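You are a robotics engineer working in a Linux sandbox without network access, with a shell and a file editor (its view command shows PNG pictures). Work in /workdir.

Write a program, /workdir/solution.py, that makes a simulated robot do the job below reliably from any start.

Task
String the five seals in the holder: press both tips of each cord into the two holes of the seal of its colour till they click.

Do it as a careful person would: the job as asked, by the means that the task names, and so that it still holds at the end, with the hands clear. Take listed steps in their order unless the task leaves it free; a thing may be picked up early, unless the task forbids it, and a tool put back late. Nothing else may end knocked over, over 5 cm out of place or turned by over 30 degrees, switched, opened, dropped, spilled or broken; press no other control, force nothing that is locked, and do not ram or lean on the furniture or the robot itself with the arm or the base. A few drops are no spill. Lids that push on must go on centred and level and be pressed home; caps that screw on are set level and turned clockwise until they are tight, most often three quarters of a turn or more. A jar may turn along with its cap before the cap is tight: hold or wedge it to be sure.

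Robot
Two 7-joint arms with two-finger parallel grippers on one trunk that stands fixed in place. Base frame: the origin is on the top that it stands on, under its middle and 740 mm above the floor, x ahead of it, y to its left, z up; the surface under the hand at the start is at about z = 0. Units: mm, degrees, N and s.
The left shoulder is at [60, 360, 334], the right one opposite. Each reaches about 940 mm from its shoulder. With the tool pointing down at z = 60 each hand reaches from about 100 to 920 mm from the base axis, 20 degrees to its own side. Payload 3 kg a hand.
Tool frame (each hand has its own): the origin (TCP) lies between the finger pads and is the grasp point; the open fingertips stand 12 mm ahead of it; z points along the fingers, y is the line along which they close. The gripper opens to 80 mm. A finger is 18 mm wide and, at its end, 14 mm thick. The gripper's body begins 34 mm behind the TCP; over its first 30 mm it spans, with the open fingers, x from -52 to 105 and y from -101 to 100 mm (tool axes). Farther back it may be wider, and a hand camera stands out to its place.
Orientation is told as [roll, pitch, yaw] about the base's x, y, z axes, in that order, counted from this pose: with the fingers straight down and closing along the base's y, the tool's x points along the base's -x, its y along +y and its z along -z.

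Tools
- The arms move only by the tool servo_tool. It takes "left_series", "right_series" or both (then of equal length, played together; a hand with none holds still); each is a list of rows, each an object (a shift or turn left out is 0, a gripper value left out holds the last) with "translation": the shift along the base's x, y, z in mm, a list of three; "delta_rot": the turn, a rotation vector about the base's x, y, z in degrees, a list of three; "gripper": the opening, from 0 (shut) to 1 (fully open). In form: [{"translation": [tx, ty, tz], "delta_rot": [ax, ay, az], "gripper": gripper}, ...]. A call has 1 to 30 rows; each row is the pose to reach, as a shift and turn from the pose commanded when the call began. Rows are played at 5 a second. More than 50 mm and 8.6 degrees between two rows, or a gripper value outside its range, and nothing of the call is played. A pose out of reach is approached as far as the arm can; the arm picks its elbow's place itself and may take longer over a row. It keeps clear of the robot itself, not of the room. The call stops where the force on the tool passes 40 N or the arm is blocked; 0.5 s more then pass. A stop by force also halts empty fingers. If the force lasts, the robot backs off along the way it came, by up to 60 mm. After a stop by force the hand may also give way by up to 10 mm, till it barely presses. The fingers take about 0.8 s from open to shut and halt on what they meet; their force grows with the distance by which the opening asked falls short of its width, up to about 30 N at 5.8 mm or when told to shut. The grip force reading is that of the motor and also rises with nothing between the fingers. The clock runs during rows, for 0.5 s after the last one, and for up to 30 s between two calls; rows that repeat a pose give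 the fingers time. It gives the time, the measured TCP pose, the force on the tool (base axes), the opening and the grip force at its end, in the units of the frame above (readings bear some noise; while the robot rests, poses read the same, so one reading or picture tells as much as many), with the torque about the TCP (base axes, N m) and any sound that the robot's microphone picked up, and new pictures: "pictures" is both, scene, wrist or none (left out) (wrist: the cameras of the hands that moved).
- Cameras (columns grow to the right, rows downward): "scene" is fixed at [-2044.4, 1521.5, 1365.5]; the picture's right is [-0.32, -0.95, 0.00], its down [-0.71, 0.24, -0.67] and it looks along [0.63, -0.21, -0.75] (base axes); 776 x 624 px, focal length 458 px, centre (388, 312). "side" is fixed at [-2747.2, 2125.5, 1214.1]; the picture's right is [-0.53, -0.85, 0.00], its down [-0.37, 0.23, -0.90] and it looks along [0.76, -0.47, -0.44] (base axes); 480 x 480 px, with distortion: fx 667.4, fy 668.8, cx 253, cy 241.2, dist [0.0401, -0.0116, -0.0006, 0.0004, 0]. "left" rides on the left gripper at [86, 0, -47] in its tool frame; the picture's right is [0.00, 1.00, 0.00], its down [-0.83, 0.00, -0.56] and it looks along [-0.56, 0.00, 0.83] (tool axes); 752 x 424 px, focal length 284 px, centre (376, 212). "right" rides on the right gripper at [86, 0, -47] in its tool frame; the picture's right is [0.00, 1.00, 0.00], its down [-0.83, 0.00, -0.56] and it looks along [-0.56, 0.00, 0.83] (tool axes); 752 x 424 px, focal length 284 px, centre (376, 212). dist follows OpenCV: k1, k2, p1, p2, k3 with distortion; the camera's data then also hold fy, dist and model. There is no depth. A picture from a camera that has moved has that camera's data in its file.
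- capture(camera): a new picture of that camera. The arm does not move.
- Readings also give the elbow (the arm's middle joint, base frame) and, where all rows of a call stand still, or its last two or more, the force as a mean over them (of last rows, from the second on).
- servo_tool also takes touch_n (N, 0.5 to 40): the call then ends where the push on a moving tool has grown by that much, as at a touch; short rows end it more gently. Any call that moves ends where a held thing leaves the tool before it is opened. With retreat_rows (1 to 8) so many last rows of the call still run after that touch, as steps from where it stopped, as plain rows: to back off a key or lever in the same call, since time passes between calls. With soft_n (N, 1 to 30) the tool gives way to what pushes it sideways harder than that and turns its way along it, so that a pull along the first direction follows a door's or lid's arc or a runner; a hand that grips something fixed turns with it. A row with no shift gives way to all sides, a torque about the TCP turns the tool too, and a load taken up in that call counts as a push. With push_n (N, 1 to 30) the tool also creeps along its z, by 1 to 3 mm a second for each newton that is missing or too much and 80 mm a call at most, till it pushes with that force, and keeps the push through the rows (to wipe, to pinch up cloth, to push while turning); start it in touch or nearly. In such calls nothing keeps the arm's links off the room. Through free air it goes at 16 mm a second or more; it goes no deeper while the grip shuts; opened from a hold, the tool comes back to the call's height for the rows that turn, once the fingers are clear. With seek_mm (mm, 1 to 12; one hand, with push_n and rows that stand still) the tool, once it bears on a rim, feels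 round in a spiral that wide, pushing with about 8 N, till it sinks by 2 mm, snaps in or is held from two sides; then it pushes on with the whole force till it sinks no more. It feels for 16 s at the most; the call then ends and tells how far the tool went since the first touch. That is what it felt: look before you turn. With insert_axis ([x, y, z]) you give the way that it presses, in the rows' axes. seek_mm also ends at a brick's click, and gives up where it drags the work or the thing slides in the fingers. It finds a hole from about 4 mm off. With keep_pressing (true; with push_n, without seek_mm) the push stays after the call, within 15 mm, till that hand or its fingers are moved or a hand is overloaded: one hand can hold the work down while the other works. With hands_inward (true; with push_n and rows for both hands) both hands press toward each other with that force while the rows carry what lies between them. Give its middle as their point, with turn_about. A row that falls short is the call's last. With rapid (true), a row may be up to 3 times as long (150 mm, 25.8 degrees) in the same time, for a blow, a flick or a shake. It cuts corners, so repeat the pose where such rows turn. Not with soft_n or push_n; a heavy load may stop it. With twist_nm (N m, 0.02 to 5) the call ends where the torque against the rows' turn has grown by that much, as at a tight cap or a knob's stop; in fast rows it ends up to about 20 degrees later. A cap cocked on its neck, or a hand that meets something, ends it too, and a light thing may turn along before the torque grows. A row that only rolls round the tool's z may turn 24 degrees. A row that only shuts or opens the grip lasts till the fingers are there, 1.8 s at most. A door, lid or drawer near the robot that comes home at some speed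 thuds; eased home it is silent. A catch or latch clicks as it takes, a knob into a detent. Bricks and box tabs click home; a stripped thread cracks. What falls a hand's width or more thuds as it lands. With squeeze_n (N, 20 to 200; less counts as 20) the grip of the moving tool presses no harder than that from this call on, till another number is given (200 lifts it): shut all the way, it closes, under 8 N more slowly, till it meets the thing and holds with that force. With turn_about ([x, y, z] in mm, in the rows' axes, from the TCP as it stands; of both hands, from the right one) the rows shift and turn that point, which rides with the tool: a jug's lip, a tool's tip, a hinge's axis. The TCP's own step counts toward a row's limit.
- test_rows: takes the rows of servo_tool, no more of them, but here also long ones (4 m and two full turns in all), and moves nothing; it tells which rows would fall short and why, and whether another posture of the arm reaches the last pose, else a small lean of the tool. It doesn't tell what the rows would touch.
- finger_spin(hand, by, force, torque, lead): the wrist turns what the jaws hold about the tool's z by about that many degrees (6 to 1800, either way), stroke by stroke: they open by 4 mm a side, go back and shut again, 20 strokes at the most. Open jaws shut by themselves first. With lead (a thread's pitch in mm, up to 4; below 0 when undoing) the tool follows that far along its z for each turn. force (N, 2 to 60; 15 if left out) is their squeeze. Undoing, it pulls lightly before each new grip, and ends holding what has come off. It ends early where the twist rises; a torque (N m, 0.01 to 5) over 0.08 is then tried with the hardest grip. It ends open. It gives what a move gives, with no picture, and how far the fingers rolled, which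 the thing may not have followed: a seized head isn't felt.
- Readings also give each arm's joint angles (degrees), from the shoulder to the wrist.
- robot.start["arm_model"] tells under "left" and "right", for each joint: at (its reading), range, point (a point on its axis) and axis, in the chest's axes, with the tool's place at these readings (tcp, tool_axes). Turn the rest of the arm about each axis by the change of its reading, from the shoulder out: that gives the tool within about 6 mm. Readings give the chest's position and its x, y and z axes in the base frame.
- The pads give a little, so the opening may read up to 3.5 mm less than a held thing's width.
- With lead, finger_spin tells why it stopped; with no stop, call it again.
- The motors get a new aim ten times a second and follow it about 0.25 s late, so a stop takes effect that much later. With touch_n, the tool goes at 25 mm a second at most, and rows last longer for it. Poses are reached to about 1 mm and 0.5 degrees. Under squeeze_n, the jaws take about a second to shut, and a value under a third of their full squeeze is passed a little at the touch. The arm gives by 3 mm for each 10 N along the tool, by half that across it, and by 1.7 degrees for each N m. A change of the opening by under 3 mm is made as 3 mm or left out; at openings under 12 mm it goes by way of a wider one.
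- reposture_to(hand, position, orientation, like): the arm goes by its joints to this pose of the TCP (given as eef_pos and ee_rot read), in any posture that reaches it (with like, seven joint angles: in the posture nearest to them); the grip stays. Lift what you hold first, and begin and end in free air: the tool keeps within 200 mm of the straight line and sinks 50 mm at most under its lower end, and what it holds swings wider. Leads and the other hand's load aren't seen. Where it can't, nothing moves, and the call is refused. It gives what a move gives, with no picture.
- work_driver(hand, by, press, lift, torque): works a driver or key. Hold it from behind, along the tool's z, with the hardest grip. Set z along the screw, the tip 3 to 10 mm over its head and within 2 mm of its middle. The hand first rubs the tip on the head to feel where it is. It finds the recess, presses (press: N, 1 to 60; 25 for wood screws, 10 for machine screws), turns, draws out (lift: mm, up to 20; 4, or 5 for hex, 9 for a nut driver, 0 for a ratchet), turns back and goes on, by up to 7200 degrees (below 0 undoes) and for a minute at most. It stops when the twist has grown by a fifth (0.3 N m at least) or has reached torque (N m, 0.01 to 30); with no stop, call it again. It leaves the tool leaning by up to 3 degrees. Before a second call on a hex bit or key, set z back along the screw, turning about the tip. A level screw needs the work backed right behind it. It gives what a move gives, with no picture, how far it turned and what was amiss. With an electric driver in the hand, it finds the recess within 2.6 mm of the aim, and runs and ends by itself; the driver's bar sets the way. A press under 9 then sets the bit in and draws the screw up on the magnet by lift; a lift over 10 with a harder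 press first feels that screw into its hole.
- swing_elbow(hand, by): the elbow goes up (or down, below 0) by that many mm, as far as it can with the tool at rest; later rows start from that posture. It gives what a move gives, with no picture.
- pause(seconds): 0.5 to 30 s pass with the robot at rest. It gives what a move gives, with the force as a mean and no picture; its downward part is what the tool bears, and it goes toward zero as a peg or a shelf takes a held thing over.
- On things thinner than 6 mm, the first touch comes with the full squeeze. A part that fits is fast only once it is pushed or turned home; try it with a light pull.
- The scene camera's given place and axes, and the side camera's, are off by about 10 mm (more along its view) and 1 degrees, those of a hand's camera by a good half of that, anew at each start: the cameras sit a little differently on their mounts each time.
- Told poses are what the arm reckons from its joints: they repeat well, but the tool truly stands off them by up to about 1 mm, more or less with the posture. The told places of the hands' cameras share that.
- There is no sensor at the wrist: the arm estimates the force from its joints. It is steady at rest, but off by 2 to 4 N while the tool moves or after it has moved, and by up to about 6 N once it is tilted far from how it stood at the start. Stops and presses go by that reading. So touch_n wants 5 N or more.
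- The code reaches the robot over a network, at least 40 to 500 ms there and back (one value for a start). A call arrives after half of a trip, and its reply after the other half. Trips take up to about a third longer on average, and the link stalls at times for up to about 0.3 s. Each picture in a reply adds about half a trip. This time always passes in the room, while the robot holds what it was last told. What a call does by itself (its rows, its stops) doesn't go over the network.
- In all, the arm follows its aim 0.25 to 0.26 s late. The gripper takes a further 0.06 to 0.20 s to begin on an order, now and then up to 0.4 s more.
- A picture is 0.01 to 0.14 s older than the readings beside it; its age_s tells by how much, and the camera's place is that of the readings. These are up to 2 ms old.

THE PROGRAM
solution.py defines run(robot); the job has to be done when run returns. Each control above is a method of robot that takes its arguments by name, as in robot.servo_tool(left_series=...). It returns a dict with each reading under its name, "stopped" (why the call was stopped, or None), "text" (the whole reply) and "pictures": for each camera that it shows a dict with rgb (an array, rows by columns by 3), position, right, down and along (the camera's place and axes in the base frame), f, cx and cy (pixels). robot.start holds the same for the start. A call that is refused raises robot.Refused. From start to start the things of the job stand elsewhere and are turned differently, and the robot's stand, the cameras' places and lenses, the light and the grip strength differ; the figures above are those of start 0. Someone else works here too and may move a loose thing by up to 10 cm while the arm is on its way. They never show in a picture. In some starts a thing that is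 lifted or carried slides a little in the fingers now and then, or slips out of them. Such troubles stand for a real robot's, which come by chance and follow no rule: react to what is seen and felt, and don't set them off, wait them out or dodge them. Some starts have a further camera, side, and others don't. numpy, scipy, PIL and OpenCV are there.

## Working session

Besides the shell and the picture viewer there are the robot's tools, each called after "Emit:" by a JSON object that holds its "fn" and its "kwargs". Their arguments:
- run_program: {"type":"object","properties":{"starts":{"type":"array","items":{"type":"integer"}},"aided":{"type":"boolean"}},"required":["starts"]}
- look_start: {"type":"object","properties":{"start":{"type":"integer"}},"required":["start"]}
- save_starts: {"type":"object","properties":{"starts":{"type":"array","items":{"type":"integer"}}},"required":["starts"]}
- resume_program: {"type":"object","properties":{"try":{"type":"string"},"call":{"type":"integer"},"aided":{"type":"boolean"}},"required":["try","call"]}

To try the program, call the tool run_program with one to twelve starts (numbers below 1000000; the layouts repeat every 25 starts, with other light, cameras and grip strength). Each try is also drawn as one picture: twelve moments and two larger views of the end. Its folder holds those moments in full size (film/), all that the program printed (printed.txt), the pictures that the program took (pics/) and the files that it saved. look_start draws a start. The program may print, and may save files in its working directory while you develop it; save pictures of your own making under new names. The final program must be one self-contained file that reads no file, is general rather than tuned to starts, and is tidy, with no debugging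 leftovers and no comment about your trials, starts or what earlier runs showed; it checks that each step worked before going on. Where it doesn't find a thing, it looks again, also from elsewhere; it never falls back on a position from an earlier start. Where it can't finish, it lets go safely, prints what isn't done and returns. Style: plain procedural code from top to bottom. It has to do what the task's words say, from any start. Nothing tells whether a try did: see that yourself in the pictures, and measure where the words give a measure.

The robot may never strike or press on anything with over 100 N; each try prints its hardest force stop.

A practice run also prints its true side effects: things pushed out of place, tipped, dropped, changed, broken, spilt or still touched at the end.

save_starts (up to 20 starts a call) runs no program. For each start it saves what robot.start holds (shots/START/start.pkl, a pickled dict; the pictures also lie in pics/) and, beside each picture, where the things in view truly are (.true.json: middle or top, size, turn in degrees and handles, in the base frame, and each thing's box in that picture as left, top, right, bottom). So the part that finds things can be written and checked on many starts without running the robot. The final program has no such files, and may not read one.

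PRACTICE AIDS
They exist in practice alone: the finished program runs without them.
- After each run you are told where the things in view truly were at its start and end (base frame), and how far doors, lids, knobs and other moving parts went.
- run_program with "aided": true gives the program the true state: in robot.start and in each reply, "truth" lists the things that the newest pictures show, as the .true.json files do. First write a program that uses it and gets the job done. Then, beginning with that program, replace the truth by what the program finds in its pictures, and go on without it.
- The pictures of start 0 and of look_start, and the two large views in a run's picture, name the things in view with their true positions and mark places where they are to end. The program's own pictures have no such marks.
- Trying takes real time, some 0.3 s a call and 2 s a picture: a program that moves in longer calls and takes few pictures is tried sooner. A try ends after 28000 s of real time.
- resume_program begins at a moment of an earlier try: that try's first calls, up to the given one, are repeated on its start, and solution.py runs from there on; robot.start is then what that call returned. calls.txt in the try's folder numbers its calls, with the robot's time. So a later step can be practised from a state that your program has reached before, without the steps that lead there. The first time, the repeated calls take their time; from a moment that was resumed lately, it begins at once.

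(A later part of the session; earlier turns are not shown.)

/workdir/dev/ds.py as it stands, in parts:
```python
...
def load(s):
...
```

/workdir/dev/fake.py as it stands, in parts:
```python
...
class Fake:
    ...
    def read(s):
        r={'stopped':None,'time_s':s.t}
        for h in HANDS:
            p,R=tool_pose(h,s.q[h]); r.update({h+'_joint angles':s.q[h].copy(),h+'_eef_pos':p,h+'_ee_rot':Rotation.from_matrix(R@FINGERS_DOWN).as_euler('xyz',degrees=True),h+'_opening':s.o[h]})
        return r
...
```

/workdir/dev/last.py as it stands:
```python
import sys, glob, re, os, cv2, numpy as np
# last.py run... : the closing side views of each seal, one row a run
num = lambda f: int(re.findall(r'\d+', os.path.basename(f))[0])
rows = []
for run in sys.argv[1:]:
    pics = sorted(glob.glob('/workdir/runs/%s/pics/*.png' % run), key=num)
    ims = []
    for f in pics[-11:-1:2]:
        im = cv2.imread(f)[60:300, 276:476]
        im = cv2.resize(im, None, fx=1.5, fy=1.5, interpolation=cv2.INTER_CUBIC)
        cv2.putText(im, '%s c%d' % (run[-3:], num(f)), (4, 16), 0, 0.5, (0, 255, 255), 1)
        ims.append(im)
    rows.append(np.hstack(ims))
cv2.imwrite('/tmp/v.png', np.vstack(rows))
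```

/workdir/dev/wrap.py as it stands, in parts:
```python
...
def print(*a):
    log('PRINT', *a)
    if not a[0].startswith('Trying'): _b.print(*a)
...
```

Emit:
{"fn": "run_program", "kwargs": {"starts": [349,350,351,352,353,354,355,356,357,358,359,360]}}

```text
start 349: the program ran to its end; ended at 1404 s after 1068 calls; force stops 0; side effects: none; picture: runs/039_start349/film.png
truly, at the start (base frame, mm): red cord middle [137.0, -79.0, 2.0]; gold cord middle [70.0, 221.0, 2.0]; blue cord middle [108.0, -102.0, 2.0]; green cord middle [132.0, 97.0, 2.0]; white cord middle [116.0, 51.0, 2.0]; seal chart middle [419.0, -86.0, 89.0], turned -99.0 degrees; box of seals middle [516.0, 600.0, 50.0], turned -85.0 degrees; white seal middle [271.0, -130.0, 31.0], turned -90.0 degrees; green seal middle [271.0, -50.0, 31.0], turned -90.0 degrees; red seal middle [271.0, 190.0, 31.0], turned -90.0 degrees; blue seal middle [271.0, 30.0, 31.0], turned -90.0 degrees; green cord cone middle [556.0, -470.0, 84.0], turned -90.0 degrees; gold seal middle [271.0, 110.0, 31.0], turned -90.0 degrees
truly, at the end (base frame, mm): red cord middle [236.0, 201.0, 62.0]; red cord tip middle [271.0, 200.0, 60.0], turned -19.0 degrees; red cord tip middle [271.0, 179.0, 60.0], turned -153.0 degrees; gold cord middle [269.0, 113.0, 63.0]; blue cord middle [238.0, 38.0, 63.0]; blue cord tip middle [271.0, 20.0, 61.0], turned 108.0 degrees; blue cord tip middle [271.0, 41.0, 60.0], turned -34.0 degrees; green cord middle [268.0, -14.0, 65.0]; green cord tip middle [271.0, -61.0, 60.0], turned 122.0 degrees; green cord tip middle [271.0, -39.0, 60.0], turned 126.0 degrees; white cord middle [238.0, -119.0, 59.0]; white cord tip middle [271.0, -140.0, 60.0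], turned -34.0 degrees; white cord tip middle [271.0, -119.0, 60.0], turned 123.0 degrees; green cord cone middle [556.0, -470.0, 84.0], turned -90.0 degrees; white cord cone middle [506.0, -590.0, 84.0], turned -90.0 degrees; box of seals middle [516.0, 600.0, 50.0], turned -85.0 degrees
Trying again: something lies under the fingers.
All five seals are strung.

start 350: the program ran to its end; ended at 1367 s after 1001 calls; force stops 0; side effects: none; picture: runs/039_start350/film.png
truly, at the start (base frame, mm): seal chart middle [434.0, -86.0, 89.0], turned -72.0 degrees; box of seals middle [516.0, 600.0, 50.0], turned -85.0 degrees; green cord cone middle [556.0, -470.0, 84.0], turned -90.0 degrees
truly, at the end (base frame, mm): red cord middle [289.0, 158.0, 68.0]; red cord tip middle [271.0, 180.0, 60.0], turned 56.0 degrees; red cord tip middle [271.0, 201.0, 60.0], turned -34.0 degrees; gold cord middle [236.0, 105.0, 66.0]; gold cord tip middle [271.0, 100.0, 60.0], turned 79.0 degrees; gold cord tip middle [271.0, 121.0, 60.0], turned -64.0 degrees; blue cord middle [247.0, 8.0, 59.0]; blue cord tip middle [271.0, 41.0, 60.0], turned -117.0 degrees; blue cord tip middle [271.0, 20.0, 60.0], turned 18.0 degrees; green cord middle [257.0, -50.0, 57.0]; green cord tip middle [271.0, -61.0, 60.0], turned -25.0 degrees; green cord tip middle [271.0, -40.0, 60.0], turned -25.0 degrees; white cord middle [237.0, -127.0, 61.0]; white cord tip middle [271.0, -120.0, 60.0], turned -154.0 degrees; white cord tip middle [271.0, -141.0, 60.0], turned -18.0 degrees; green cord cone middle [556.0, -470.0, 84.0], turned -90.0 degrees
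Trying again: the arm finds no way to its next posture.
All five seals are strung.

start 351: the program ran to its end; ended at 1324 s after 1061 calls; force stops 0; side effects: none; picture: runs/039_start351/film.png
truly, at the start (base frame, mm): red cord middle [79.0, -140.0, 2.0]; red cord tip middle [150.0, -130.0, 4.0], turned -98.0 degrees; gold cord middle [100.0, 150.0, 2.0]; gold cord tip middle [171.0, 154.0, 4.0], turned -102.0 degrees; gold cord tip middle [163.0, 117.0, 4.0], turned -102.0 degrees; blue cord middle [148.0, -228.0, 2.0]; green cord middle [102.0, -5.0, 2.0]; green cord tip middle [173.0, 0.0, 4.0], turned -70.0 degrees; white cord middle [87.0, -72.0, 2.0]; white cord tip middle [156.0, -55.0, 4.0], turned -92.0 degrees; white cord tip middle [155.0, -94.0, 4.0], turned -92.0 degrees; seal chart middle [487.0, 49.0, 89.0], turned -66.0 degrees; green cord cone middle [556.0, -570.0, 84.0], turned -90.0 degrees; gold seal middle [271.0, 10.0, 31.0], turned -90.0 degrees; red seal middle [271.0, 90.0, 31.0], turned -90.0 degrees; blue seal middle [271.0, -70.0, 31.0], turned -90.0 degrees
truly, at the end (base frame, mm): red cord middle [286.0, 119.0, 58.0]; red cord tip middle [271.0, 79.0, 60.0], turned -108.0 degrees; red cord tip middle [271.0, 100.0, 60.0], turned 120.0 degrees; gold cord middle [265.0, -26.0, 68.0]; gold cord tip middle [271.0, 0.0, 60.0], turned -78.0 degrees; gold cord tip middle [271.0, 21.0, 60.0], turned -35.0 degrees; blue cord middle [236.0, -84.0, 61.0]; blue cord tip middle [271.0, -60.0, 60.0], turned -72.0 degrees; blue cord tip middle [271.0, -81.0, 60.0], turned -163.0 degrees; green cord middle [241.0, -154.0, 52.0]; green cord tip middle [271.0, -161.0, 60.0], turned 164.0 degrees; green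 cord tip middle [271.0, -140.0, 60.0], turned -60.0 degrees; white cord middle [269.0, -196.0, 68.0]; white cord tip middle [272.0, -219.0, 60.0], turned 80.0 degrees; white cord tip middle [272.0, -240.0, 60.0], turned -154.0 degrees; green cord cone middle [556.0, -570.0, 84.0], turned -90.0 degrees
Trying again: something lies under the fingers.
All five seals are strung.

start 352: the program ran to its end; ended at 1374 s after 895 calls; force stops 0; side effects: none; picture: runs/039_start352/film.png
truly, at the start (base frame, mm): seal chart middle [453.0, 5.0, 89.0], turned -67.0 degrees; gold seal middle [271.0, 10.0, 31.0], turned -90.0 degrees; red seal middle [271.0, 90.0, 31.0], turned -90.0 degrees; blue seal middle [271.0, -70.0, 31.0], turned -90.0 degrees; green cord cone middle [556.0, -570.0, 84.0], turned -90.0 degrees; green seal middle [271.0, -150.0, 31.0], turned -90.0 degrees; white cord cone middle [506.0, -690.0, 84.0], turned -90.0 degrees
truly, at the end (base frame, mm): red cord middle [248.0, 84.0, 50.0]; red cord tip middle [271.0, 100.0, 60.0], turned 79.0 degrees; red cord tip middle [271.0, 79.0, 60.0], turned 118.0 degrees; gold cord middle [237.0, 22.0, 65.0]; gold cord tip middle [271.0, 0.0, 60.0], turned -153.0 degrees; gold cord tip middle [271.0, 21.0, 60.0], turned -107.0 degrees; blue cord middle [242.0, -63.0, 51.0]; blue cord tip middle [271.0, -60.0, 60.0], turned 115.0 degrees; blue cord tip middle [271.0, -81.0, 60.0], turned 18.0 degrees; green cord middle [247.0, -147.0, 55.0]; green cord tip middle [271.0, -160.0, 60.0], turned 62.0 degrees; green cord tip middle [271.0, -139.0, 60.0], turned -30.0 degrees; white cord middle [241.0, -248.0, 66.0]; white cord tip middle [271.0, -219.0, 60.0], turned 78.0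 degrees; white cord tip middle [271.0, -240.0, 60.0], turned -56.0 degrees; green cord cone middle [556.0, -570.0, 84.0], turned -90.0 degrees
Trying again: the arm finds no way to its next posture.
All five seals are strung.

start 353: the program ran to its end; ended at 1654 s after 1009 calls; force stops 0; side effects: none; picture: runs/039_start353/film.png
truly, at the start (base frame, mm): red cord middle [132.0, -40.0, 2.0]; gold cord middle [47.0, 220.0, 2.0]; blue cord middle [70.0, -163.0, 2.0]; green cord middle [151.0, 143.0, 2.0]; white cord middle [95.0, 63.0, 2.0]; box of seals middle [516.0, 600.0, 50.0], turned -85.0 degrees; seal chart middle [443.0, 132.0, 89.0], turned -84.0 degrees; red seal middle [271.0, 190.0, 31.0], turned -90.0 degrees; white seal middle [271.0, -130.0, 31.0], turned -90.0 degrees; green cord cone middle [556.0, -470.0, 84.0], turned -90.0 degrees; green seal middle [271.0, -50.0, 31.0], turned -90.0 degrees; blue seal middle [271.0, 30.0, 31.0], turned -90.0 degrees
truly, at the end (base frame, mm): red cord middle [238.0, 185.0, 65.0]; red cord tip middle [271.0, 200.0, 60.0], turned -102.0 degrees; red cord tip middle [271.0, 179.0, 60.0], turned 122.0 degrees; gold cord middle [238.0, 113.0, 62.0]; gold cord tip middle [271.0, 120.0, 60.0], turned 33.0 degrees; gold cord tip middle [271.0, 100.0, 60.0], turned 32.0 degrees; blue cord middle [260.0, 66.0, 68.0]; blue cord tip middle [272.0, 20.0, 60.0], turned -16.0 degrees; blue cord tip middle [271.0, 41.0, 60.0], turned -107.0 degrees; green cord middle [247.0, -28.0, 60.0]; green cord tip middle [271.0, -60.0, 60.0], turned 152.0 degrees; green cord tip middle [271.0, -40.0, 60.0], turned 63.0 degrees; white cord middle [243.0, -112.0, 61.0]; white cord tip middle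 [271.0, -141.0, 60.0], turned -29.0 degrees; white cord tip middle [271.0, -120.0, 60.0], turned -163.0 degrees; green cord cone middle [556.0, -470.0, 84.0], turned -90.0 degrees
All five seals are strung.

start 354: the program ran to its end; ended at 1565 s after 978 calls; force stops 0; side effects: none; picture: runs/039_start354/film.png
truly, at the start (base frame, mm): red cord middle [116.0, -116.0, 2.0]; gold cord middle [125.0, 150.0, 2.0]; blue cord middle [79.0, -180.0, 2.0]; green cord middle [113.0, 87.0, 2.0]; white cord middle [116.0, -45.0, 2.0]; seal chart middle [532.0, 30.0, 89.0], turned -95.0 degrees; white seal middle [271.0, -180.0, 31.0], turned -90.0 degrees; green seal middle [271.0, -100.0, 31.0], turned -90.0 degrees; green cord cone middle [556.0, -520.0, 84.0], turned -90.0 degrees; red seal middle [271.0, 140.0, 31.0], turned -90.0 degrees; gold seal middle [271.0, 60.0, 31.0], turned -90.0 degrees; blue seal middle [271.0, -20.0, 31.0], turned -90.0 degrees
truly, at the end (base frame, mm): red cord middle [261.0, 104.0, 68.0]; red cord tip middle [271.0, 130.0, 60.0], turned -115.0 degrees; red cord tip middle [271.0, 151.0, 60.0], turned -124.0 degrees; gold cord middle [240.0, 51.0, 59.0]; gold cord tip middle [271.0, 70.0, 60.0], turned -63.0 degrees; gold cord tip middle [271.0, 49.0, 60.0], turned -152.0 degrees; blue cord middle [291.0, -48.0, 70.0]; blue cord tip middle [271.0, -9.0, 61.0], turned 146.0 degrees; blue cord tip middle [271.0, -30.0, 60.0], turned -170.0 degrees; green cord middle [251.0, -128.0, 66.0]; green cord tip middle [271.0, -110.0, 60.0], turned 150.0 degrees; green cord tip middle [271.0, -89.0, 60.0], turned 18.0 degrees; white cord middle [235.0, -182.0, 62.0]; white cord tip middle [271.0, -169.0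, 60.0], turned -118.0 degrees; white cord tip middle [271.0, -190.0, 60.0], turned -116.0 degrees; green cord cone middle [556.0, -520.0, 84.0], turned -90.0 degrees
Trying again: the gold tip cannot be taken as it lies.
Trying again: something lies under the fingers.
All five seals are strung.

start 355: the program ran to its end; ended at 1398 s after 1096 calls; force stops 0; side effects: none; picture: runs/039_start355/film.png
truly, at the start (base frame, mm): seal chart middle [463.0, 23.0, 89.0], turned -117.0 degrees; green cord cone middle [556.0, -470.0, 84.0], turned -90.0 degrees; red seal middle [271.0, 190.0, 31.0], turned -90.0 degrees; box of seals middle [516.0, 600.0, 50.0], turned -85.0 degrees; gold seal middle [271.0, 110.0, 31.0], turned -90.0 degrees; white seal middle [271.0, -130.0, 31.0], turned -90.0 degrees; blue seal middle [271.0, 30.0, 31.0], turned -90.0 degrees; green seal middle [271.0, -50.0, 31.0], turned -90.0 degrees
truly, at the end (base frame, mm): red cord middle [244.0, 213.0, 62.0]; red cord tip middle [271.0, 200.0, 60.0], turned -110.0 degrees; red cord tip middle [271.0, 180.0, 60.0], turned 119.0 degrees; gold cord middle [251.0, 128.0, 60.0]; blue cord middle [252.0, 48.0, 53.0]; blue cord tip middle [271.0, 40.0, 60.0], turned -74.0 degrees; blue cord tip middle [271.0, 19.0, 60.0], turned -73.0 degrees; green cord middle [247.0, -26.0, 60.0]; green cord tip middle [271.0, -39.0, 60.0], turned -95.0 degrees; green cord tip middle [271.0, -60.0, 60.0], turned -168.0 degrees; white cord middle [290.0, -101.0, 66.0]; white cord tip middle [271.0, -140.0, 60.0], turned -87.0 degrees; white cord tip middle [271.0, -119.0, 60.0], turned 140.0 degrees; green cord cone middle [556.0, -470.0, 84.0], turned -90.0 degrees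; white cord cone middle [506.0, -590.0, 84.0], turned -90.0 degrees; box of seals middle [516.0, 600.0, 50.0], turned -85.0 degrees
All five seals are strung.

start 356: the program ran to its end; ended at 1179 s after 944 calls; force stops 0; side effects: none; picture: runs/039_start356/film.png
truly, at the start (base frame, mm): green cord cone middle [556.0, -520.0, 84.0], turned -90.0 degrees; seal chart middle [442.0, 71.0, 89.0], turned -98.0 degrees; white seal middle [271.0, -180.0, 31.0], turned -90.0 degrees; white cord cone middle [506.0, -640.0, 84.0], turned -90.0 degrees; box of seals middle [516.0, 550.0, 50.0], turned -85.0 degrees
truly, at the end (base frame, mm): red cord middle [250.0, 167.0, 65.0]; red cord tip middle [271.0, 129.0, 60.0], turned -162.0 degrees; red cord tip middle [271.0, 150.0, 61.0], turned 63.0 degrees; gold cord middle [261.0, 98.0, 66.0]; gold cord tip middle [271.0, 49.0, 60.0], turned -168.0 degrees; gold cord tip middle [271.0, 71.0, 61.0], turned -126.0 degrees; green cord middle [242.0, -79.0, 62.0]; green cord tip middle [271.0, -89.0, 60.0], turned -58.0 degrees; green cord tip middle [271.0, -110.0, 60.0], turned -150.0 degrees; white cord middle [296.0, -170.0, 57.0]; white cord tip middle [271.0, -170.0, 60.0], turned 169.0 degrees; white cord tip middle [271.0, -191.0, 60.0], turned 171.0 degrees; green cord cone middle [556.0, -520.0, 84.0], turned -90.0 degrees; box of seals middle [516.0, 550.0, 50.0], turned -85.0 degrees; white cord cone middle [506.0, -640.0, 84.0], turned -90.0 degrees
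All five seals are strung.

start 357: the program ran to its end; ended at 1591 s after 1034 calls; force stops 0; side effects: none; picture: runs/039_start357/film.png
truly, at the start (base frame, mm): red cord middle [135.0, -199.0, 2.0]; gold cord middle [59.0, 133.0, 2.0]; blue cord middle [47.0, -195.0, 2.0]; green cord middle [138.0, 62.0, 2.0]; white cord middle [124.0, -95.0, 2.0]; seal chart middle [406.0, 22.0, 89.0], turned -83.0 degrees; green cord cone middle [556.0, -570.0, 84.0], turned -90.0 degrees; white cord cone middle [506.0, -690.0, 84.0], turned -90.0 degrees; white seal middle [271.0, -230.0, 31.0], turned -90.0 degrees; gold seal middle [271.0, 10.0, 31.0], turned -90.0 degrees; red seal middle [271.0, 90.0, 31.0], turned -90.0 degrees; blue seal middle [271.0, -70.0, 31.0], turned -90.0 degrees; green seal middle [271.0, -150.0, 31.0], turned -90.0 degrees
truly, at the end (base frame, mm): red cord middle [249.0, 75.0, 64.0]; red cord tip middle [271.0, 101.0, 60.0], turned 125.0 degrees; red cord tip middle [271.0, 80.0, 61.0], turned -26.0 degrees; gold cord middle [246.0, 32.0, 56.0]; gold cord tip middle [271.0, 20.0, 60.0], turned 114.0 degrees; gold cord tip middle [271.0, -1.0, 60.0], turned -26.0 degrees; blue cord middle [240.0, -52.0, 62.0]; blue cord tip middle [271.0, -59.0, 60.0], turned -34.0 degrees; blue cord tip middle [271.0, -80.0, 60.0], turned 108.0 degrees; green cord middle [295.0, -134.0, 57.0]; green cord tip middle [271.0, -160.0, 60.0], turned 33.0 degrees; green cord tip middle [271.0, -139.0, 60.0], turned 117.0 degrees; white cord middle [254.0, -227.0, 59.0]; white cord tip middle [271.0, -220.0, 60.0], turned 73.0 degrees; white cord tip middle [272.0, -241.0, 60.0], turned 126.0 degrees; green cord cone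 middle [556.0, -570.0, 84.0], turned -90.0 degrees
All five seals are strung.

start 358: the program ran to its end; ended at 1424 s after 1038 calls; force stops 0; side effects: none; picture: runs/039_start358/film.png
truly, at the start (base frame, mm): red cord middle [113.0, -65.0, 2.0]; gold cord middle [30.0, 174.0, 2.0]; blue cord middle [72.0, -183.0, 2.0]; blue cord tip middle [121.0, -131.0, 4.0], turned -59.0 degrees; blue cord tip middle [141.0, -165.0, 4.0], turned -59.0 degrees; green cord middle [86.0, 107.0, 2.0]; white cord middle [145.0, 30.0, 2.0]; white cord tip middle [216.0, 22.0, 4.0], turned -81.0 degrees; box of seals middle [516.0, 600.0, 50.0], turned -85.0 degrees; seal chart middle [408.0, 84.0, 89.0], turned -93.0 degrees; green seal middle [271.0, -50.0, 31.0], turned -90.0 degrees; white seal middle [271.0, -130.0, 31.0], turned -90.0 degrees; red seal middle [271.0, 190.0, 31.0], turned -90.0 degrees; blue seal middle [271.0, 30.0, 31.0], turned -90.0 degrees; gold seal middle [271.0, 110.0, 31.0], turned -90.0 degrees
truly, at the end (base frame, mm): red cord middle [283.0, 180.0, 66.0]; red cord tip middle [271.0, 179.0, 60.0], turned 72.0 degrees; red cord tip middle [271.0, 200.0, 60.0], turned 160.0 degrees; gold cord middle [270.0, 144.0, 82.0]; gold cord tip middle [271.0, 121.0, 60.0], turned -65.0 degrees; gold cord tip middle [271.0, 100.0, 60.0], turned -66.0 degrees; blue cord middle [237.0, 27.0, 65.0]; blue cord tip middle [271.0, 19.0, 60.0], turned -20.0 degrees; blue cord tip middle [271.0, 40.0, 60.0], turned 34.0 degrees; green cord middle [239.0, -41.0, 56.0]; green cord tip middle [271.0, -61.0, 60.0], turned -125.0 degrees; green cord tip middle [271.0, -40.0, 60.0], turned -169.0 degrees; white cord middle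 [234.0, -130.0, 63.0]; white cord tip middle [271.0, -141.0, 60.0], turned -153.0 degrees; white cord tip middle [271.0, -120.0, 60.0], turned -162.0 degrees; green cord cone middle [556.0, -470.0, 84.0], turned -90.0 degrees
All five seals are strung.

start 359: the program ran to its end; ended at 1428 s after 913 calls; force stops 0; side effects: none; picture: runs/039_start359/film.png
truly, at the start (base frame, mm): red cord middle [129.0, -63.0, 2.0]; gold cord middle [114.0, 197.0, 2.0]; blue cord middle [98.0, -157.0, 2.0]; green cord middle [129.0, 115.0, 2.0]; white cord middle [136.0, 12.0, 2.0]; seal chart middle [489.0, -19.0, 89.0], turned -86.0 degrees; white seal middle [271.0, -130.0, 31.0], turned -90.0 degrees; green seal middle [271.0, -50.0, 31.0], turned -90.0 degrees; blue seal middle [271.0, 30.0, 31.0], turned -90.0 degrees; box of seals middle [516.0, 600.0, 50.0], turned -85.0 degrees; green cord cone middle [556.0, -470.0, 84.0], turned -90.0 degrees; gold seal middle [271.0, 110.0, 31.0], turned -90.0 degrees; red seal middle [271.0, 190.0, 31.0], turned -90.0 degrees
truly, at the end (base frame, mm): red cord middle [243.0, 214.0, 66.0]; red cord tip middle [271.0, 180.0, 60.0], turned 73.0 degrees; red cord tip middle [271.0, 200.0, 61.0], turned 122.0 degrees; gold cord middle [268.0, 145.0, 69.0]; gold cord tip middle [271.0, 100.0, 61.0], turned -146.0 degrees; blue cord middle [262.0, -9.0, 65.0]; green cord middle [240.0, -39.0, 66.0]; green cord tip middle [271.0, -40.0, 60.0], turned -145.0 degrees; green cord tip middle [271.0, -60.0, 60.0], turned 80.0 degrees; white cord middle [247.0, -108.0, 58.0]; white cord tip middle [271.0, -120.0, 60.0], turned 17.0 degrees; white cord tip middle [271.0, -141.0, 60.0], turned -119.0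 degrees; green cord cone middle [556.0, -470.0, 84.0], turned -90.0 degrees; white cord cone middle [506.0, -590.0, 84.0], turned -90.0 degrees; box of seals middle [516.0, 600.0, 50.0], turned -85.0 degrees
Trying again: the arm finds no way to its next posture.
All five seals are strung.

start 360: the program ran to its end; ended at 1441 s after 992 calls; force stops 0; side effects: none; picture: runs/039_start360/film.png
truly, at the start (base frame, mm): seal chart middle [459.0, -83.0, 89.0], turned -66.0 degrees; white seal middle [271.0, -130.0, 31.0], turned -90.0 degrees; box of seals middle [516.0, 600.0, 50.0], turned -85.0 degrees; green seal middle [271.0, -50.0, 31.0], turned -90.0 degrees; blue seal middle [271.0, 30.0, 31.0], turned -90.0 degrees; green cord cone middle [556.0, -470.0, 84.0], turned -90.0 degrees; gold seal middle [271.0, 110.0, 31.0], turned -90.0 degrees
truly, at the end (base frame, mm): red cord middle [238.0, 177.0, 61.0]; red cord tip middle [271.0, 201.0, 60.0], turned -80.0 degrees; red cord tip middle [271.0, 180.0, 61.0], turned -30.0 degrees; gold cord middle [249.0, 135.0, 61.0]; gold cord tip middle [271.0, 100.0, 60.0], turned -62.0 degrees; gold cord tip middle [271.0, 121.0, 60.0], turned -73.0 degrees; blue cord middle [265.0, 66.0, 67.0]; blue cord tip middle [271.0, 20.0, 60.0], turned 151.0 degrees; blue cord tip middle [272.0, 41.0, 60.0], turned -145.0 degrees; green cord middle [260.0, -16.0, 63.0]; green cord tip middle [271.0, -40.0, 60.0], turned -162.0 degrees; green cord tip middle [271.0, -61.0, 60.0], turned 116.0 degrees; white cord middle [237.0, -145.0, 67.0]; white cord tip middle [271.0, -141.0, 60.0], turned -153.0 degrees; white cord tip middle [271.0, -120.0, 60.0], turned 162.0 degrees; green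 cord cone middle [556.0, -470.0, 84.0], turned -90.0 degrees
Trying again: the arm finds no way to its next posture.
All five seals are strung.
```

```bash
cd /workdir && python3 dev/last.py 039_start349 039_start355 039_start356 039_start359 && for s in 349 350 351 352 353 354 355 356 357 358 359 360; do echo -n "$s: "; grep -ioE "snap|click|pop|thud|crack|left the tool" runs/039_start$s/calls.txt | sort | uniq -c | tr '\n' ' '; echo; done; head -3 runs/039_start349/calls.txt | cut -c1-250
```

```text
349: 
350: 
351: 
352: 
353: 
354: 
355: 
356: 
357: 
358: 
359: 
360: 
1 3.5 s reposture_to
2 5.0 s servo_tool
3 7.5 s reposture_to
```

View /tmp/v.png

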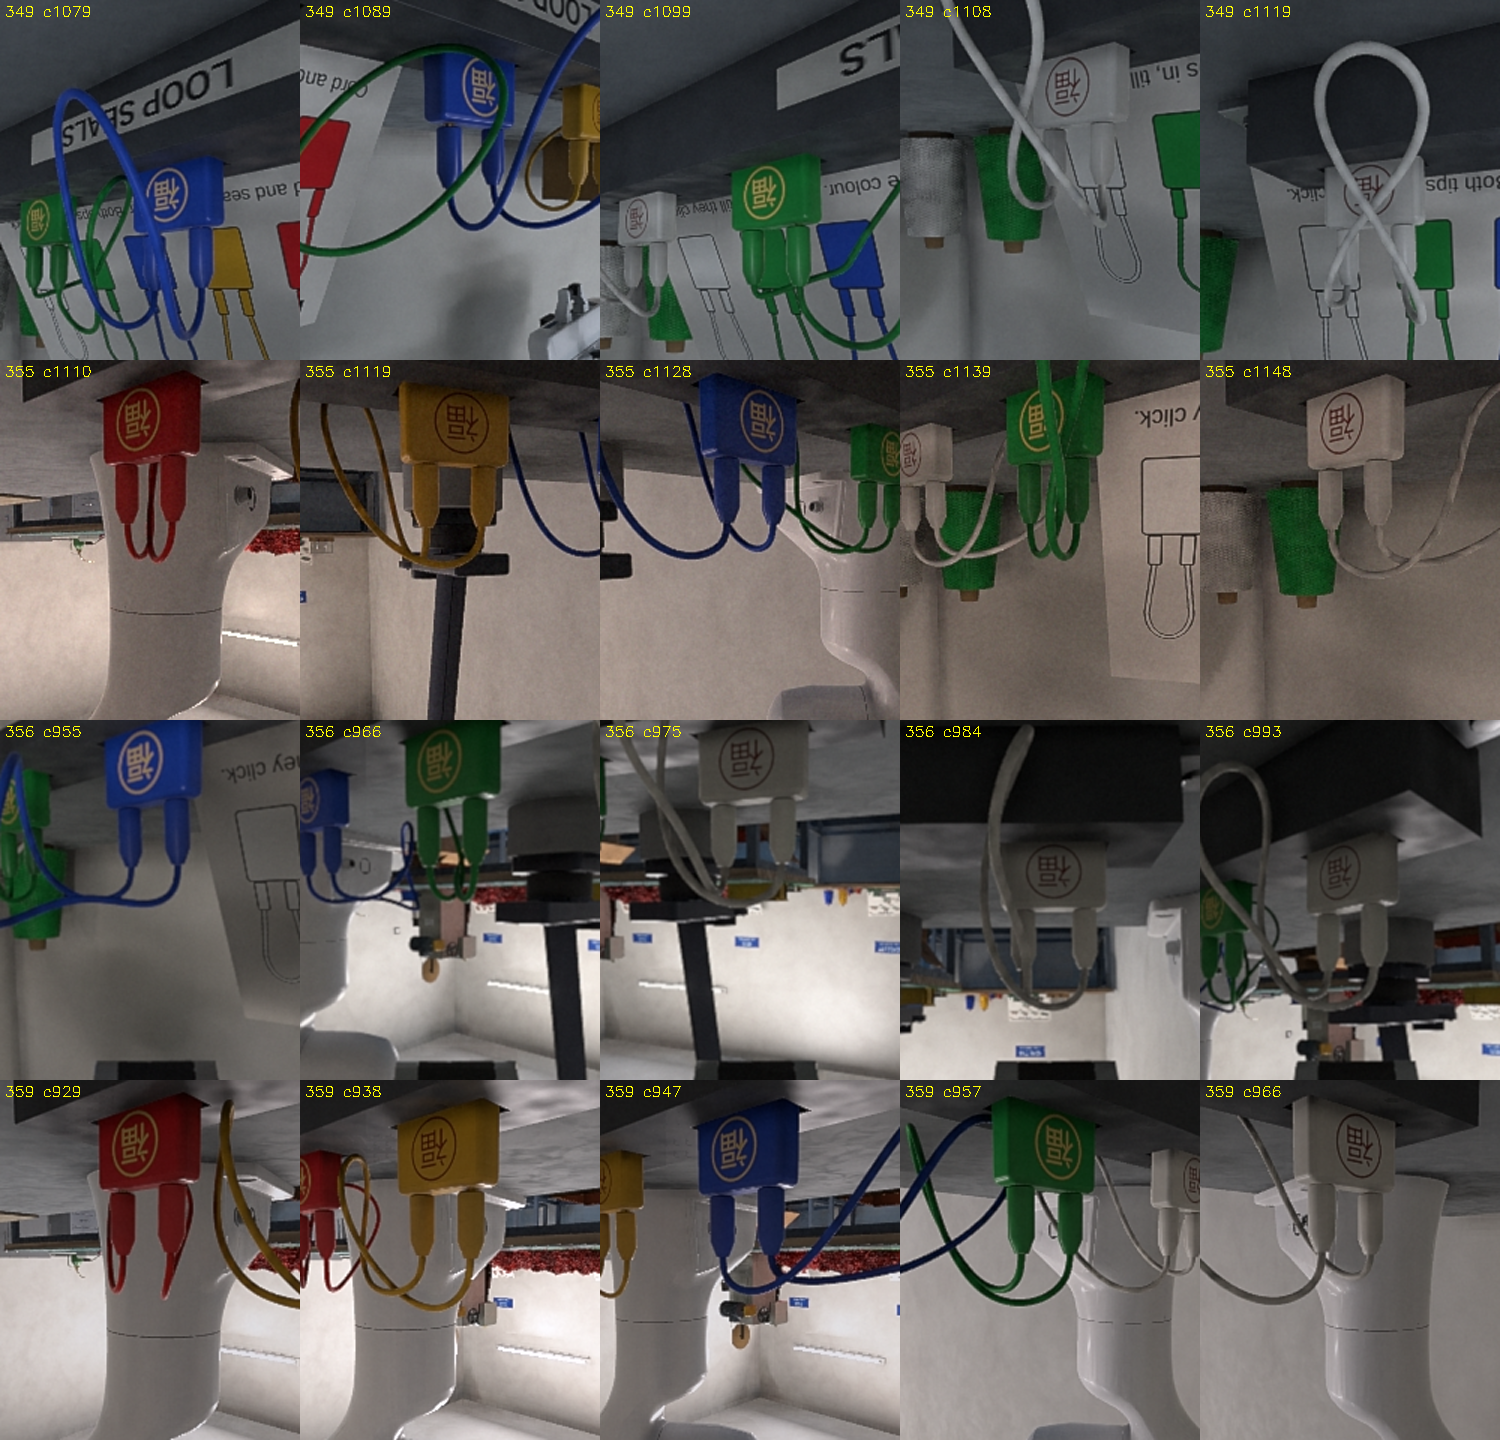

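```bash
cd /workdir && python3 - <<'E'
import glob,re,os,cv2,numpy as np
num=lambda f:int(re.findall(r'\d+',os.path.basename(f))[0])
p=sorted(glob.glob('runs/039_start349/pics/*.png'),key=num)[-19:-11]
ims=[]
for f in p:
    im=cv2.resize(cv2.imread(f)[60:300,276:476],None,fx=1.6,fy=1.6,interpolation=cv2.INTER_CUBIC)
    cv2.putText(im,str(num(f)),(4,16),0,0.5,(0,255,255),1); ims.append(im)
cv2.imwrite('/tmp/v.png',np.vstack([np.hstack(ims[:4]),np.hstack(ims[4:])]))
E
```

```text
(no output)
```

View /tmp/v.png

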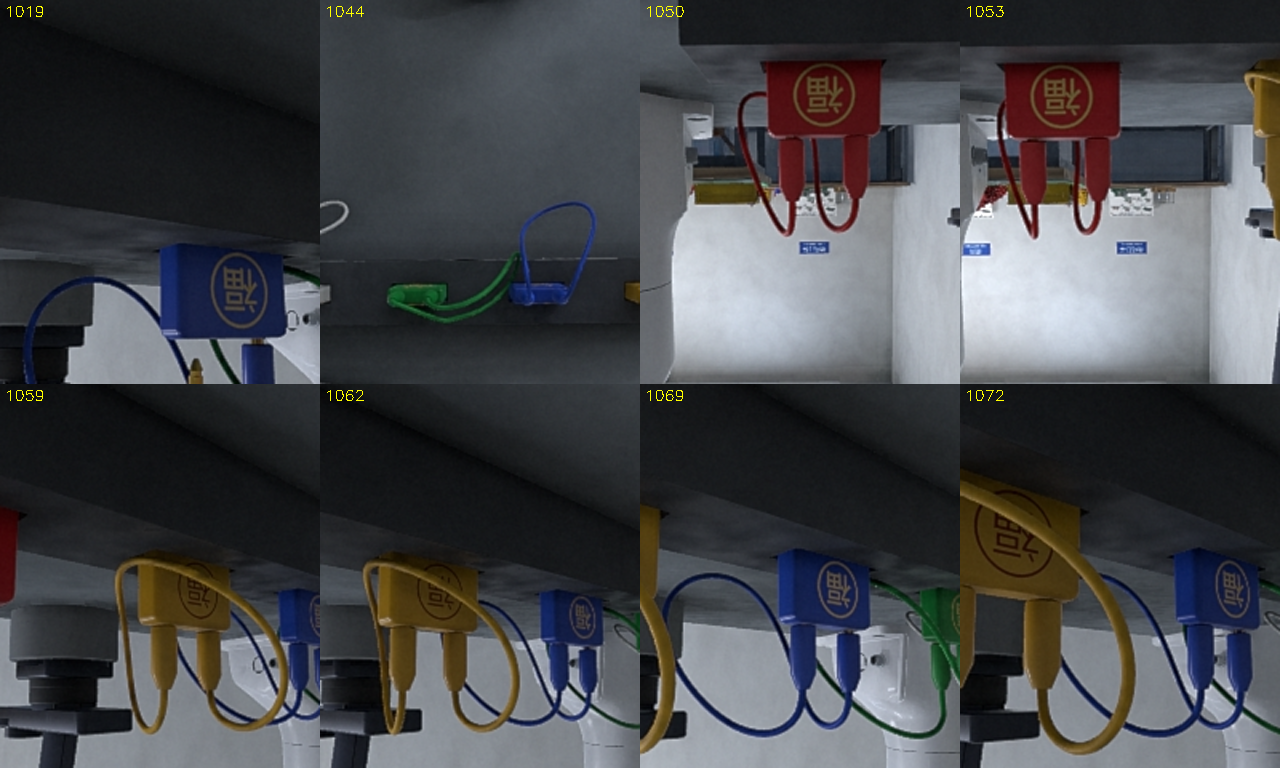

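```bash
cd /workdir && ls runs/039_start349 | head; python3 - <<'E'
import glob,re,os,cv2,numpy as np
num=lambda f:int(re.findall(r'\d+',os.path.basename(f))[0])
p=sorted(glob.glob('runs/039_start349/pics/*.png'),key=num)
p=[f for f in p if 840<num(f)<1045]
print([num(f) for f in p])
ims=[]
for f in p[-35:]:
    im=cv2.resize(cv2.imread(f),None,fx=0.4,fy=0.4,interpolation=cv2.INTER_AREA)
    cv2.putText(im,str(num(f)),(4,16),0,0.5,(0,255,255),1); ims.append(im)
while len(ims)%5: ims.append(ims[0]*0)
cv2.imwrite('/tmp/v.png',np.vstack([np.hstack(ims[i:i+5]) for i in range(0,len(ims),5)]))
E
```

```text
calls.txt
film
film.png
pics
printed.txt
solution.py
[858, 862, 865, 886, 890, 893, 910, 915, 918, 927, 933, 936, 939, 961, 967, 970, 988, 992, 995, 1006, 1013, 1016, 1019, 1044]
```

View /tmp/v.png

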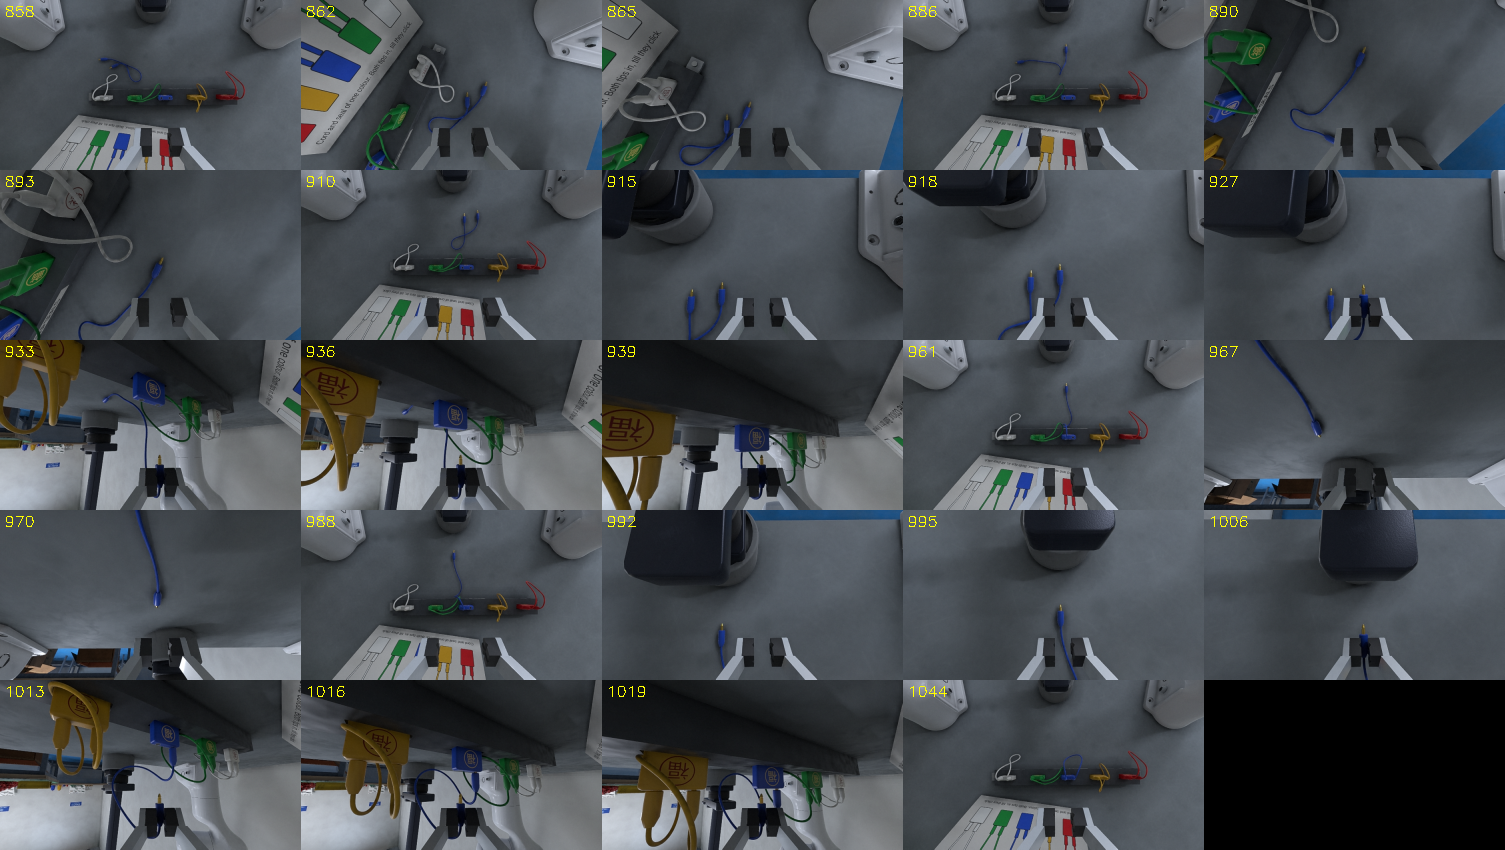

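```bash
cd /workdir && cat dev/wrap.py | head -70; cat dev/fin.py; grep -nE "HEARD|white" runs/038_start862/printed.txt | cut -c1-200 | head -50
```

```text
# ---- practice only
import pickle as _pk, time as _time, builtins as _b
np.set_printoptions(precision=1, suppress=True, linewidth=250, legacy='1.25')
_S = SimpleNamespace(job=None, n=0, truth=[], f=None, calls=0)
def log(*a):
    if _S.f is None: _S.f = open('log.txt', 'w')
    _b.print('%4d c%d' % (_S.job.now['time_s'], _S.calls), *a, file=_S.f, flush=True)
def print(*a):
    log('PRINT', *a)
    if not a[0].startswith('Trying'): _b.print(*a)
def truth(job, x):
    if isinstance(x, str):
        return [t['centre'] for t in _S.truth if t['name'] == x + ' seal']
    T = [t for t in _S.truth if t['name'] == x.colour + ' cord tip']
    if not T: return ''
    t = min(T, key=lambda t: np.linalg.norm(t['centre'] - x.centre))
    return 'T-me %s yaw %s tilt %s' % (t['centre'] - x.centre, t.get('yaw'), t.get('tilt'))
class _R:
    def __init__(s, r): s.r = r; s.start = r.start; s.Refused = r.Refused
    def __getattr__(s, name):
        def call(**k):
            try: out = getattr(s.r, name)(**k)
            except s.Refused as e:
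                log('REFUSED', name, str(e)[:30], k.get('hand'), joints(_S.job, k.get('hand', 'left')).round().tolist(), np.round(k.get('like', [])).tolist()); raise
            s_ = out.get('stopped'); _S.calls += 1
            if name == 'reposture_to' and _S.job.held: _S.top = max(getattr(_S, 'top', 0), out[k['hand'] + '_eef_pos'][2])
            elif getattr(_S, 'top', 0) and not _S.job.held:
                if _S.top > 170: log('top', round(_S.top))
                _S.top = 0
            if 'truth' in out: _S.truth = out['truth']
            if s_ and 'as much as was asked' not in s_: log('STOPPED', name, s_[:90], *[out.get(_S.job.hand + k) for k in ('_joint angles', '_eef_pos', '_wrist_force', '_ft_torque')], s_[90:400])
            for key in out:
                if 'out of reach' in key: log('SHORT', str(out[key])[:150])
            if out.get('heard'): log('HEARD', out['heard'])
            if 'heard' not in out and any(w in out.get('text', '') for w in ('snap', 'pop', 'thud')): log('TEXTHEARD', out['text'][-200:])
            return out
        return call
_new_job, _look, _survey = new_job, look, survey
def new_job(robot):
    _S.job = _new_job(_R(robot)); return _S.job
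def look(job, hand):
    shot = _look(job, hand)
    _pk.dump(dict({k: v for k, v in vars(shot).items() if k != 'rgb'}, truth=_S.truth, hand=hand, q=joints(job, hand), held=job.held), open('shot%03d.pkl' % _S.calls, 'wb'))
    return shot
def watch(job, what):
    if len(job.filled[job.colour]) + (what in ('pushed', 'opened')) < 2: return
    stale = [t['centre'] for t in _S.truth if t['name'] == job.colour + ' cord tip']
    look(job, job.hand)
    tips = [t['centre'] for t in _S.truth if t['name'] in (job.colour + ' cord tip', job.colour + ' seal', job.colour + ' cord')]
    log('watch', what, 'PROUD' * any(t[2] > 62 for t in _S.truth and [t['centre'] for t in _S.truth if t['name'] == job.colour + ' cord tip']), tips, stale)
def _save(job, name):
    d = {k: v for k, v in vars(job).items() if k not in ('robot', 'grid', 'ink', 'last_shot', 'tips')}
    d['now'] = {k: v for k, v in job.now.items() if k not in ('pictures', 'text', 'arm_model')}
    _pk.dump(d, open(name + '%03d.pkl' % _S.calls, 'wb'))
def survey(job, colours):
    _save(job, 'job')
    return _survey(job, colours)
import pickle,glob,re,sys
import numpy as np
# last truth of each hole over the final shots of a run
for d in sorted(glob.glob('/workdir/runs/%s*' % sys.argv[1])):
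    fs=sorted(glob.glob(d+'/shot*.pkl'),key=lambda f:int(re.findall(r'shot(\d+)',f)[0]))
    seal={}; last={}
    for f in fs[-30:]:
        s=pickle.load(open(f,'rb'))
        for t in s['truth']:
            if t['name'].endswith(' seal'): seal[t['name'].split()[0]]=t['centre']
        for t in s['truth']:
            c=t['name'].split()[0]
            if t['name'].endswith('cord tip') and c in seal and abs(t['centre'][0]-seal[c][0])<5 and abs(t['centre'][1]-seal[c][1])<15:
                last[c,t['centre'][1]>seal[c][1]]=t['centre'][2]
    snaps=open(d+'/log.txt').read().count('HEARD snap')
    print(d[-8:],len(last),'max z %.1f'%max(last.values()),'snaps',snaps)
```

```bash
cd /workdir && python3 - <<'E'
import pickle,glob,re,collections
import numpy as np
num=lambda f:int(re.findall(r'shot(\d+)',f)[0])
tot=collections.Counter(); 
for d in sorted(glob.glob('runs/03[78]_*')):
    fs=sorted(glob.glob(d+'/shot*.pkl'),key=num)
    if not fs: continue
    log=open(d+'/log.txt').read()
    heard=re.findall(r'c(\d+) HEARD (.*)',log)
    seal={}; hist=collections.defaultdict(list)
    for f in fs:
        s=pickle.load(open(f,'rb'))
        for t in s['truth']:
            if t['name'].endswith(' seal'): seal[t['name'].split()[0]]=t['centre']
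        for t in s['truth']:
            c=t['name'].split()[0]
            if t['name'].endswith('cord tip') and c in seal and abs(t['centre'][0]-seal[c][0])<3 and abs(abs(t['centre'][1]-seal[c][1])-10.5)<3 and 55<t['centre'][2]<65:
                k=(c,t['centre'][1]>seal[c][1]); z=float(t['centre'][2])
                if not hist[k] or hist[k][-1][1]!=z: hist[k].append((num(f),z))
    for k,h in hist.items():
        tot[h[-1][1]]+=1
        if any(z!=60 for _,z in h): print(d[5:],k,h,'snaps',sum('snap' in x for _,x in heard),'pops',sum('pop' in x for _,x in heard))
print(tot)
E
```

```text
037_start312 ('red', False) [(824, 60.0), (902, 61.0)] snaps 10 pops 0
037_start337 ('blue', True) [(933, 61.0)] snaps 10 pops 0
037_start338 ('red', True) [(685, 61.0)] snaps 10 pops 0
037_start342 ('green', False) [(571, 61.0)] snaps 10 pops 0
037_start342 ('red', True) [(699, 61.0)] snaps 10 pops 0
037_start342 ('gold', False) [(827, 61.0)] snaps 10 pops 0
037_start345 ('white', True) [(315, 61.0)] snaps 10 pops 0
037_start345 ('gold', True) [(449, 60.0), (530, 61.0)] snaps 10 pops 0
037_start713 ('green', True) [(295, 61.0)] snaps 10 pops 0
037_start713 ('gold', True) [(525, 60.0), (625, 61.0)] snaps 10 pops 0
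037_start870 ('white', True) [(573, 60.0), (791, 61.0), (808, 60.0)] snaps 10 pops 0
037_start870 ('green', True) [(758, 61.0)] snaps 10 pops 0
037_start870 ('blue', False) [(1101, 61.0)] snaps 10 pops 0
038_start338 ('green', True) [(524, 61.0)] snaps 10 pops 0
038_start547 ('white', True) [(225, 61.0)] snaps 10 pops 0
038_start862 ('white', False) [(394, 64.0), (402, 61.0)] snaps 10 pops 0
038_start867 ('gold', False) [(262, 61.0)] snaps 10 pops 0
038_start867 ('gold', True) [(317, 61.0)] snaps 10 pops 0
038_start867 ('red', True) [(503, 61.0)] snaps 10 pops 0
Counter({60.0: 222, 61.0: 18})
```

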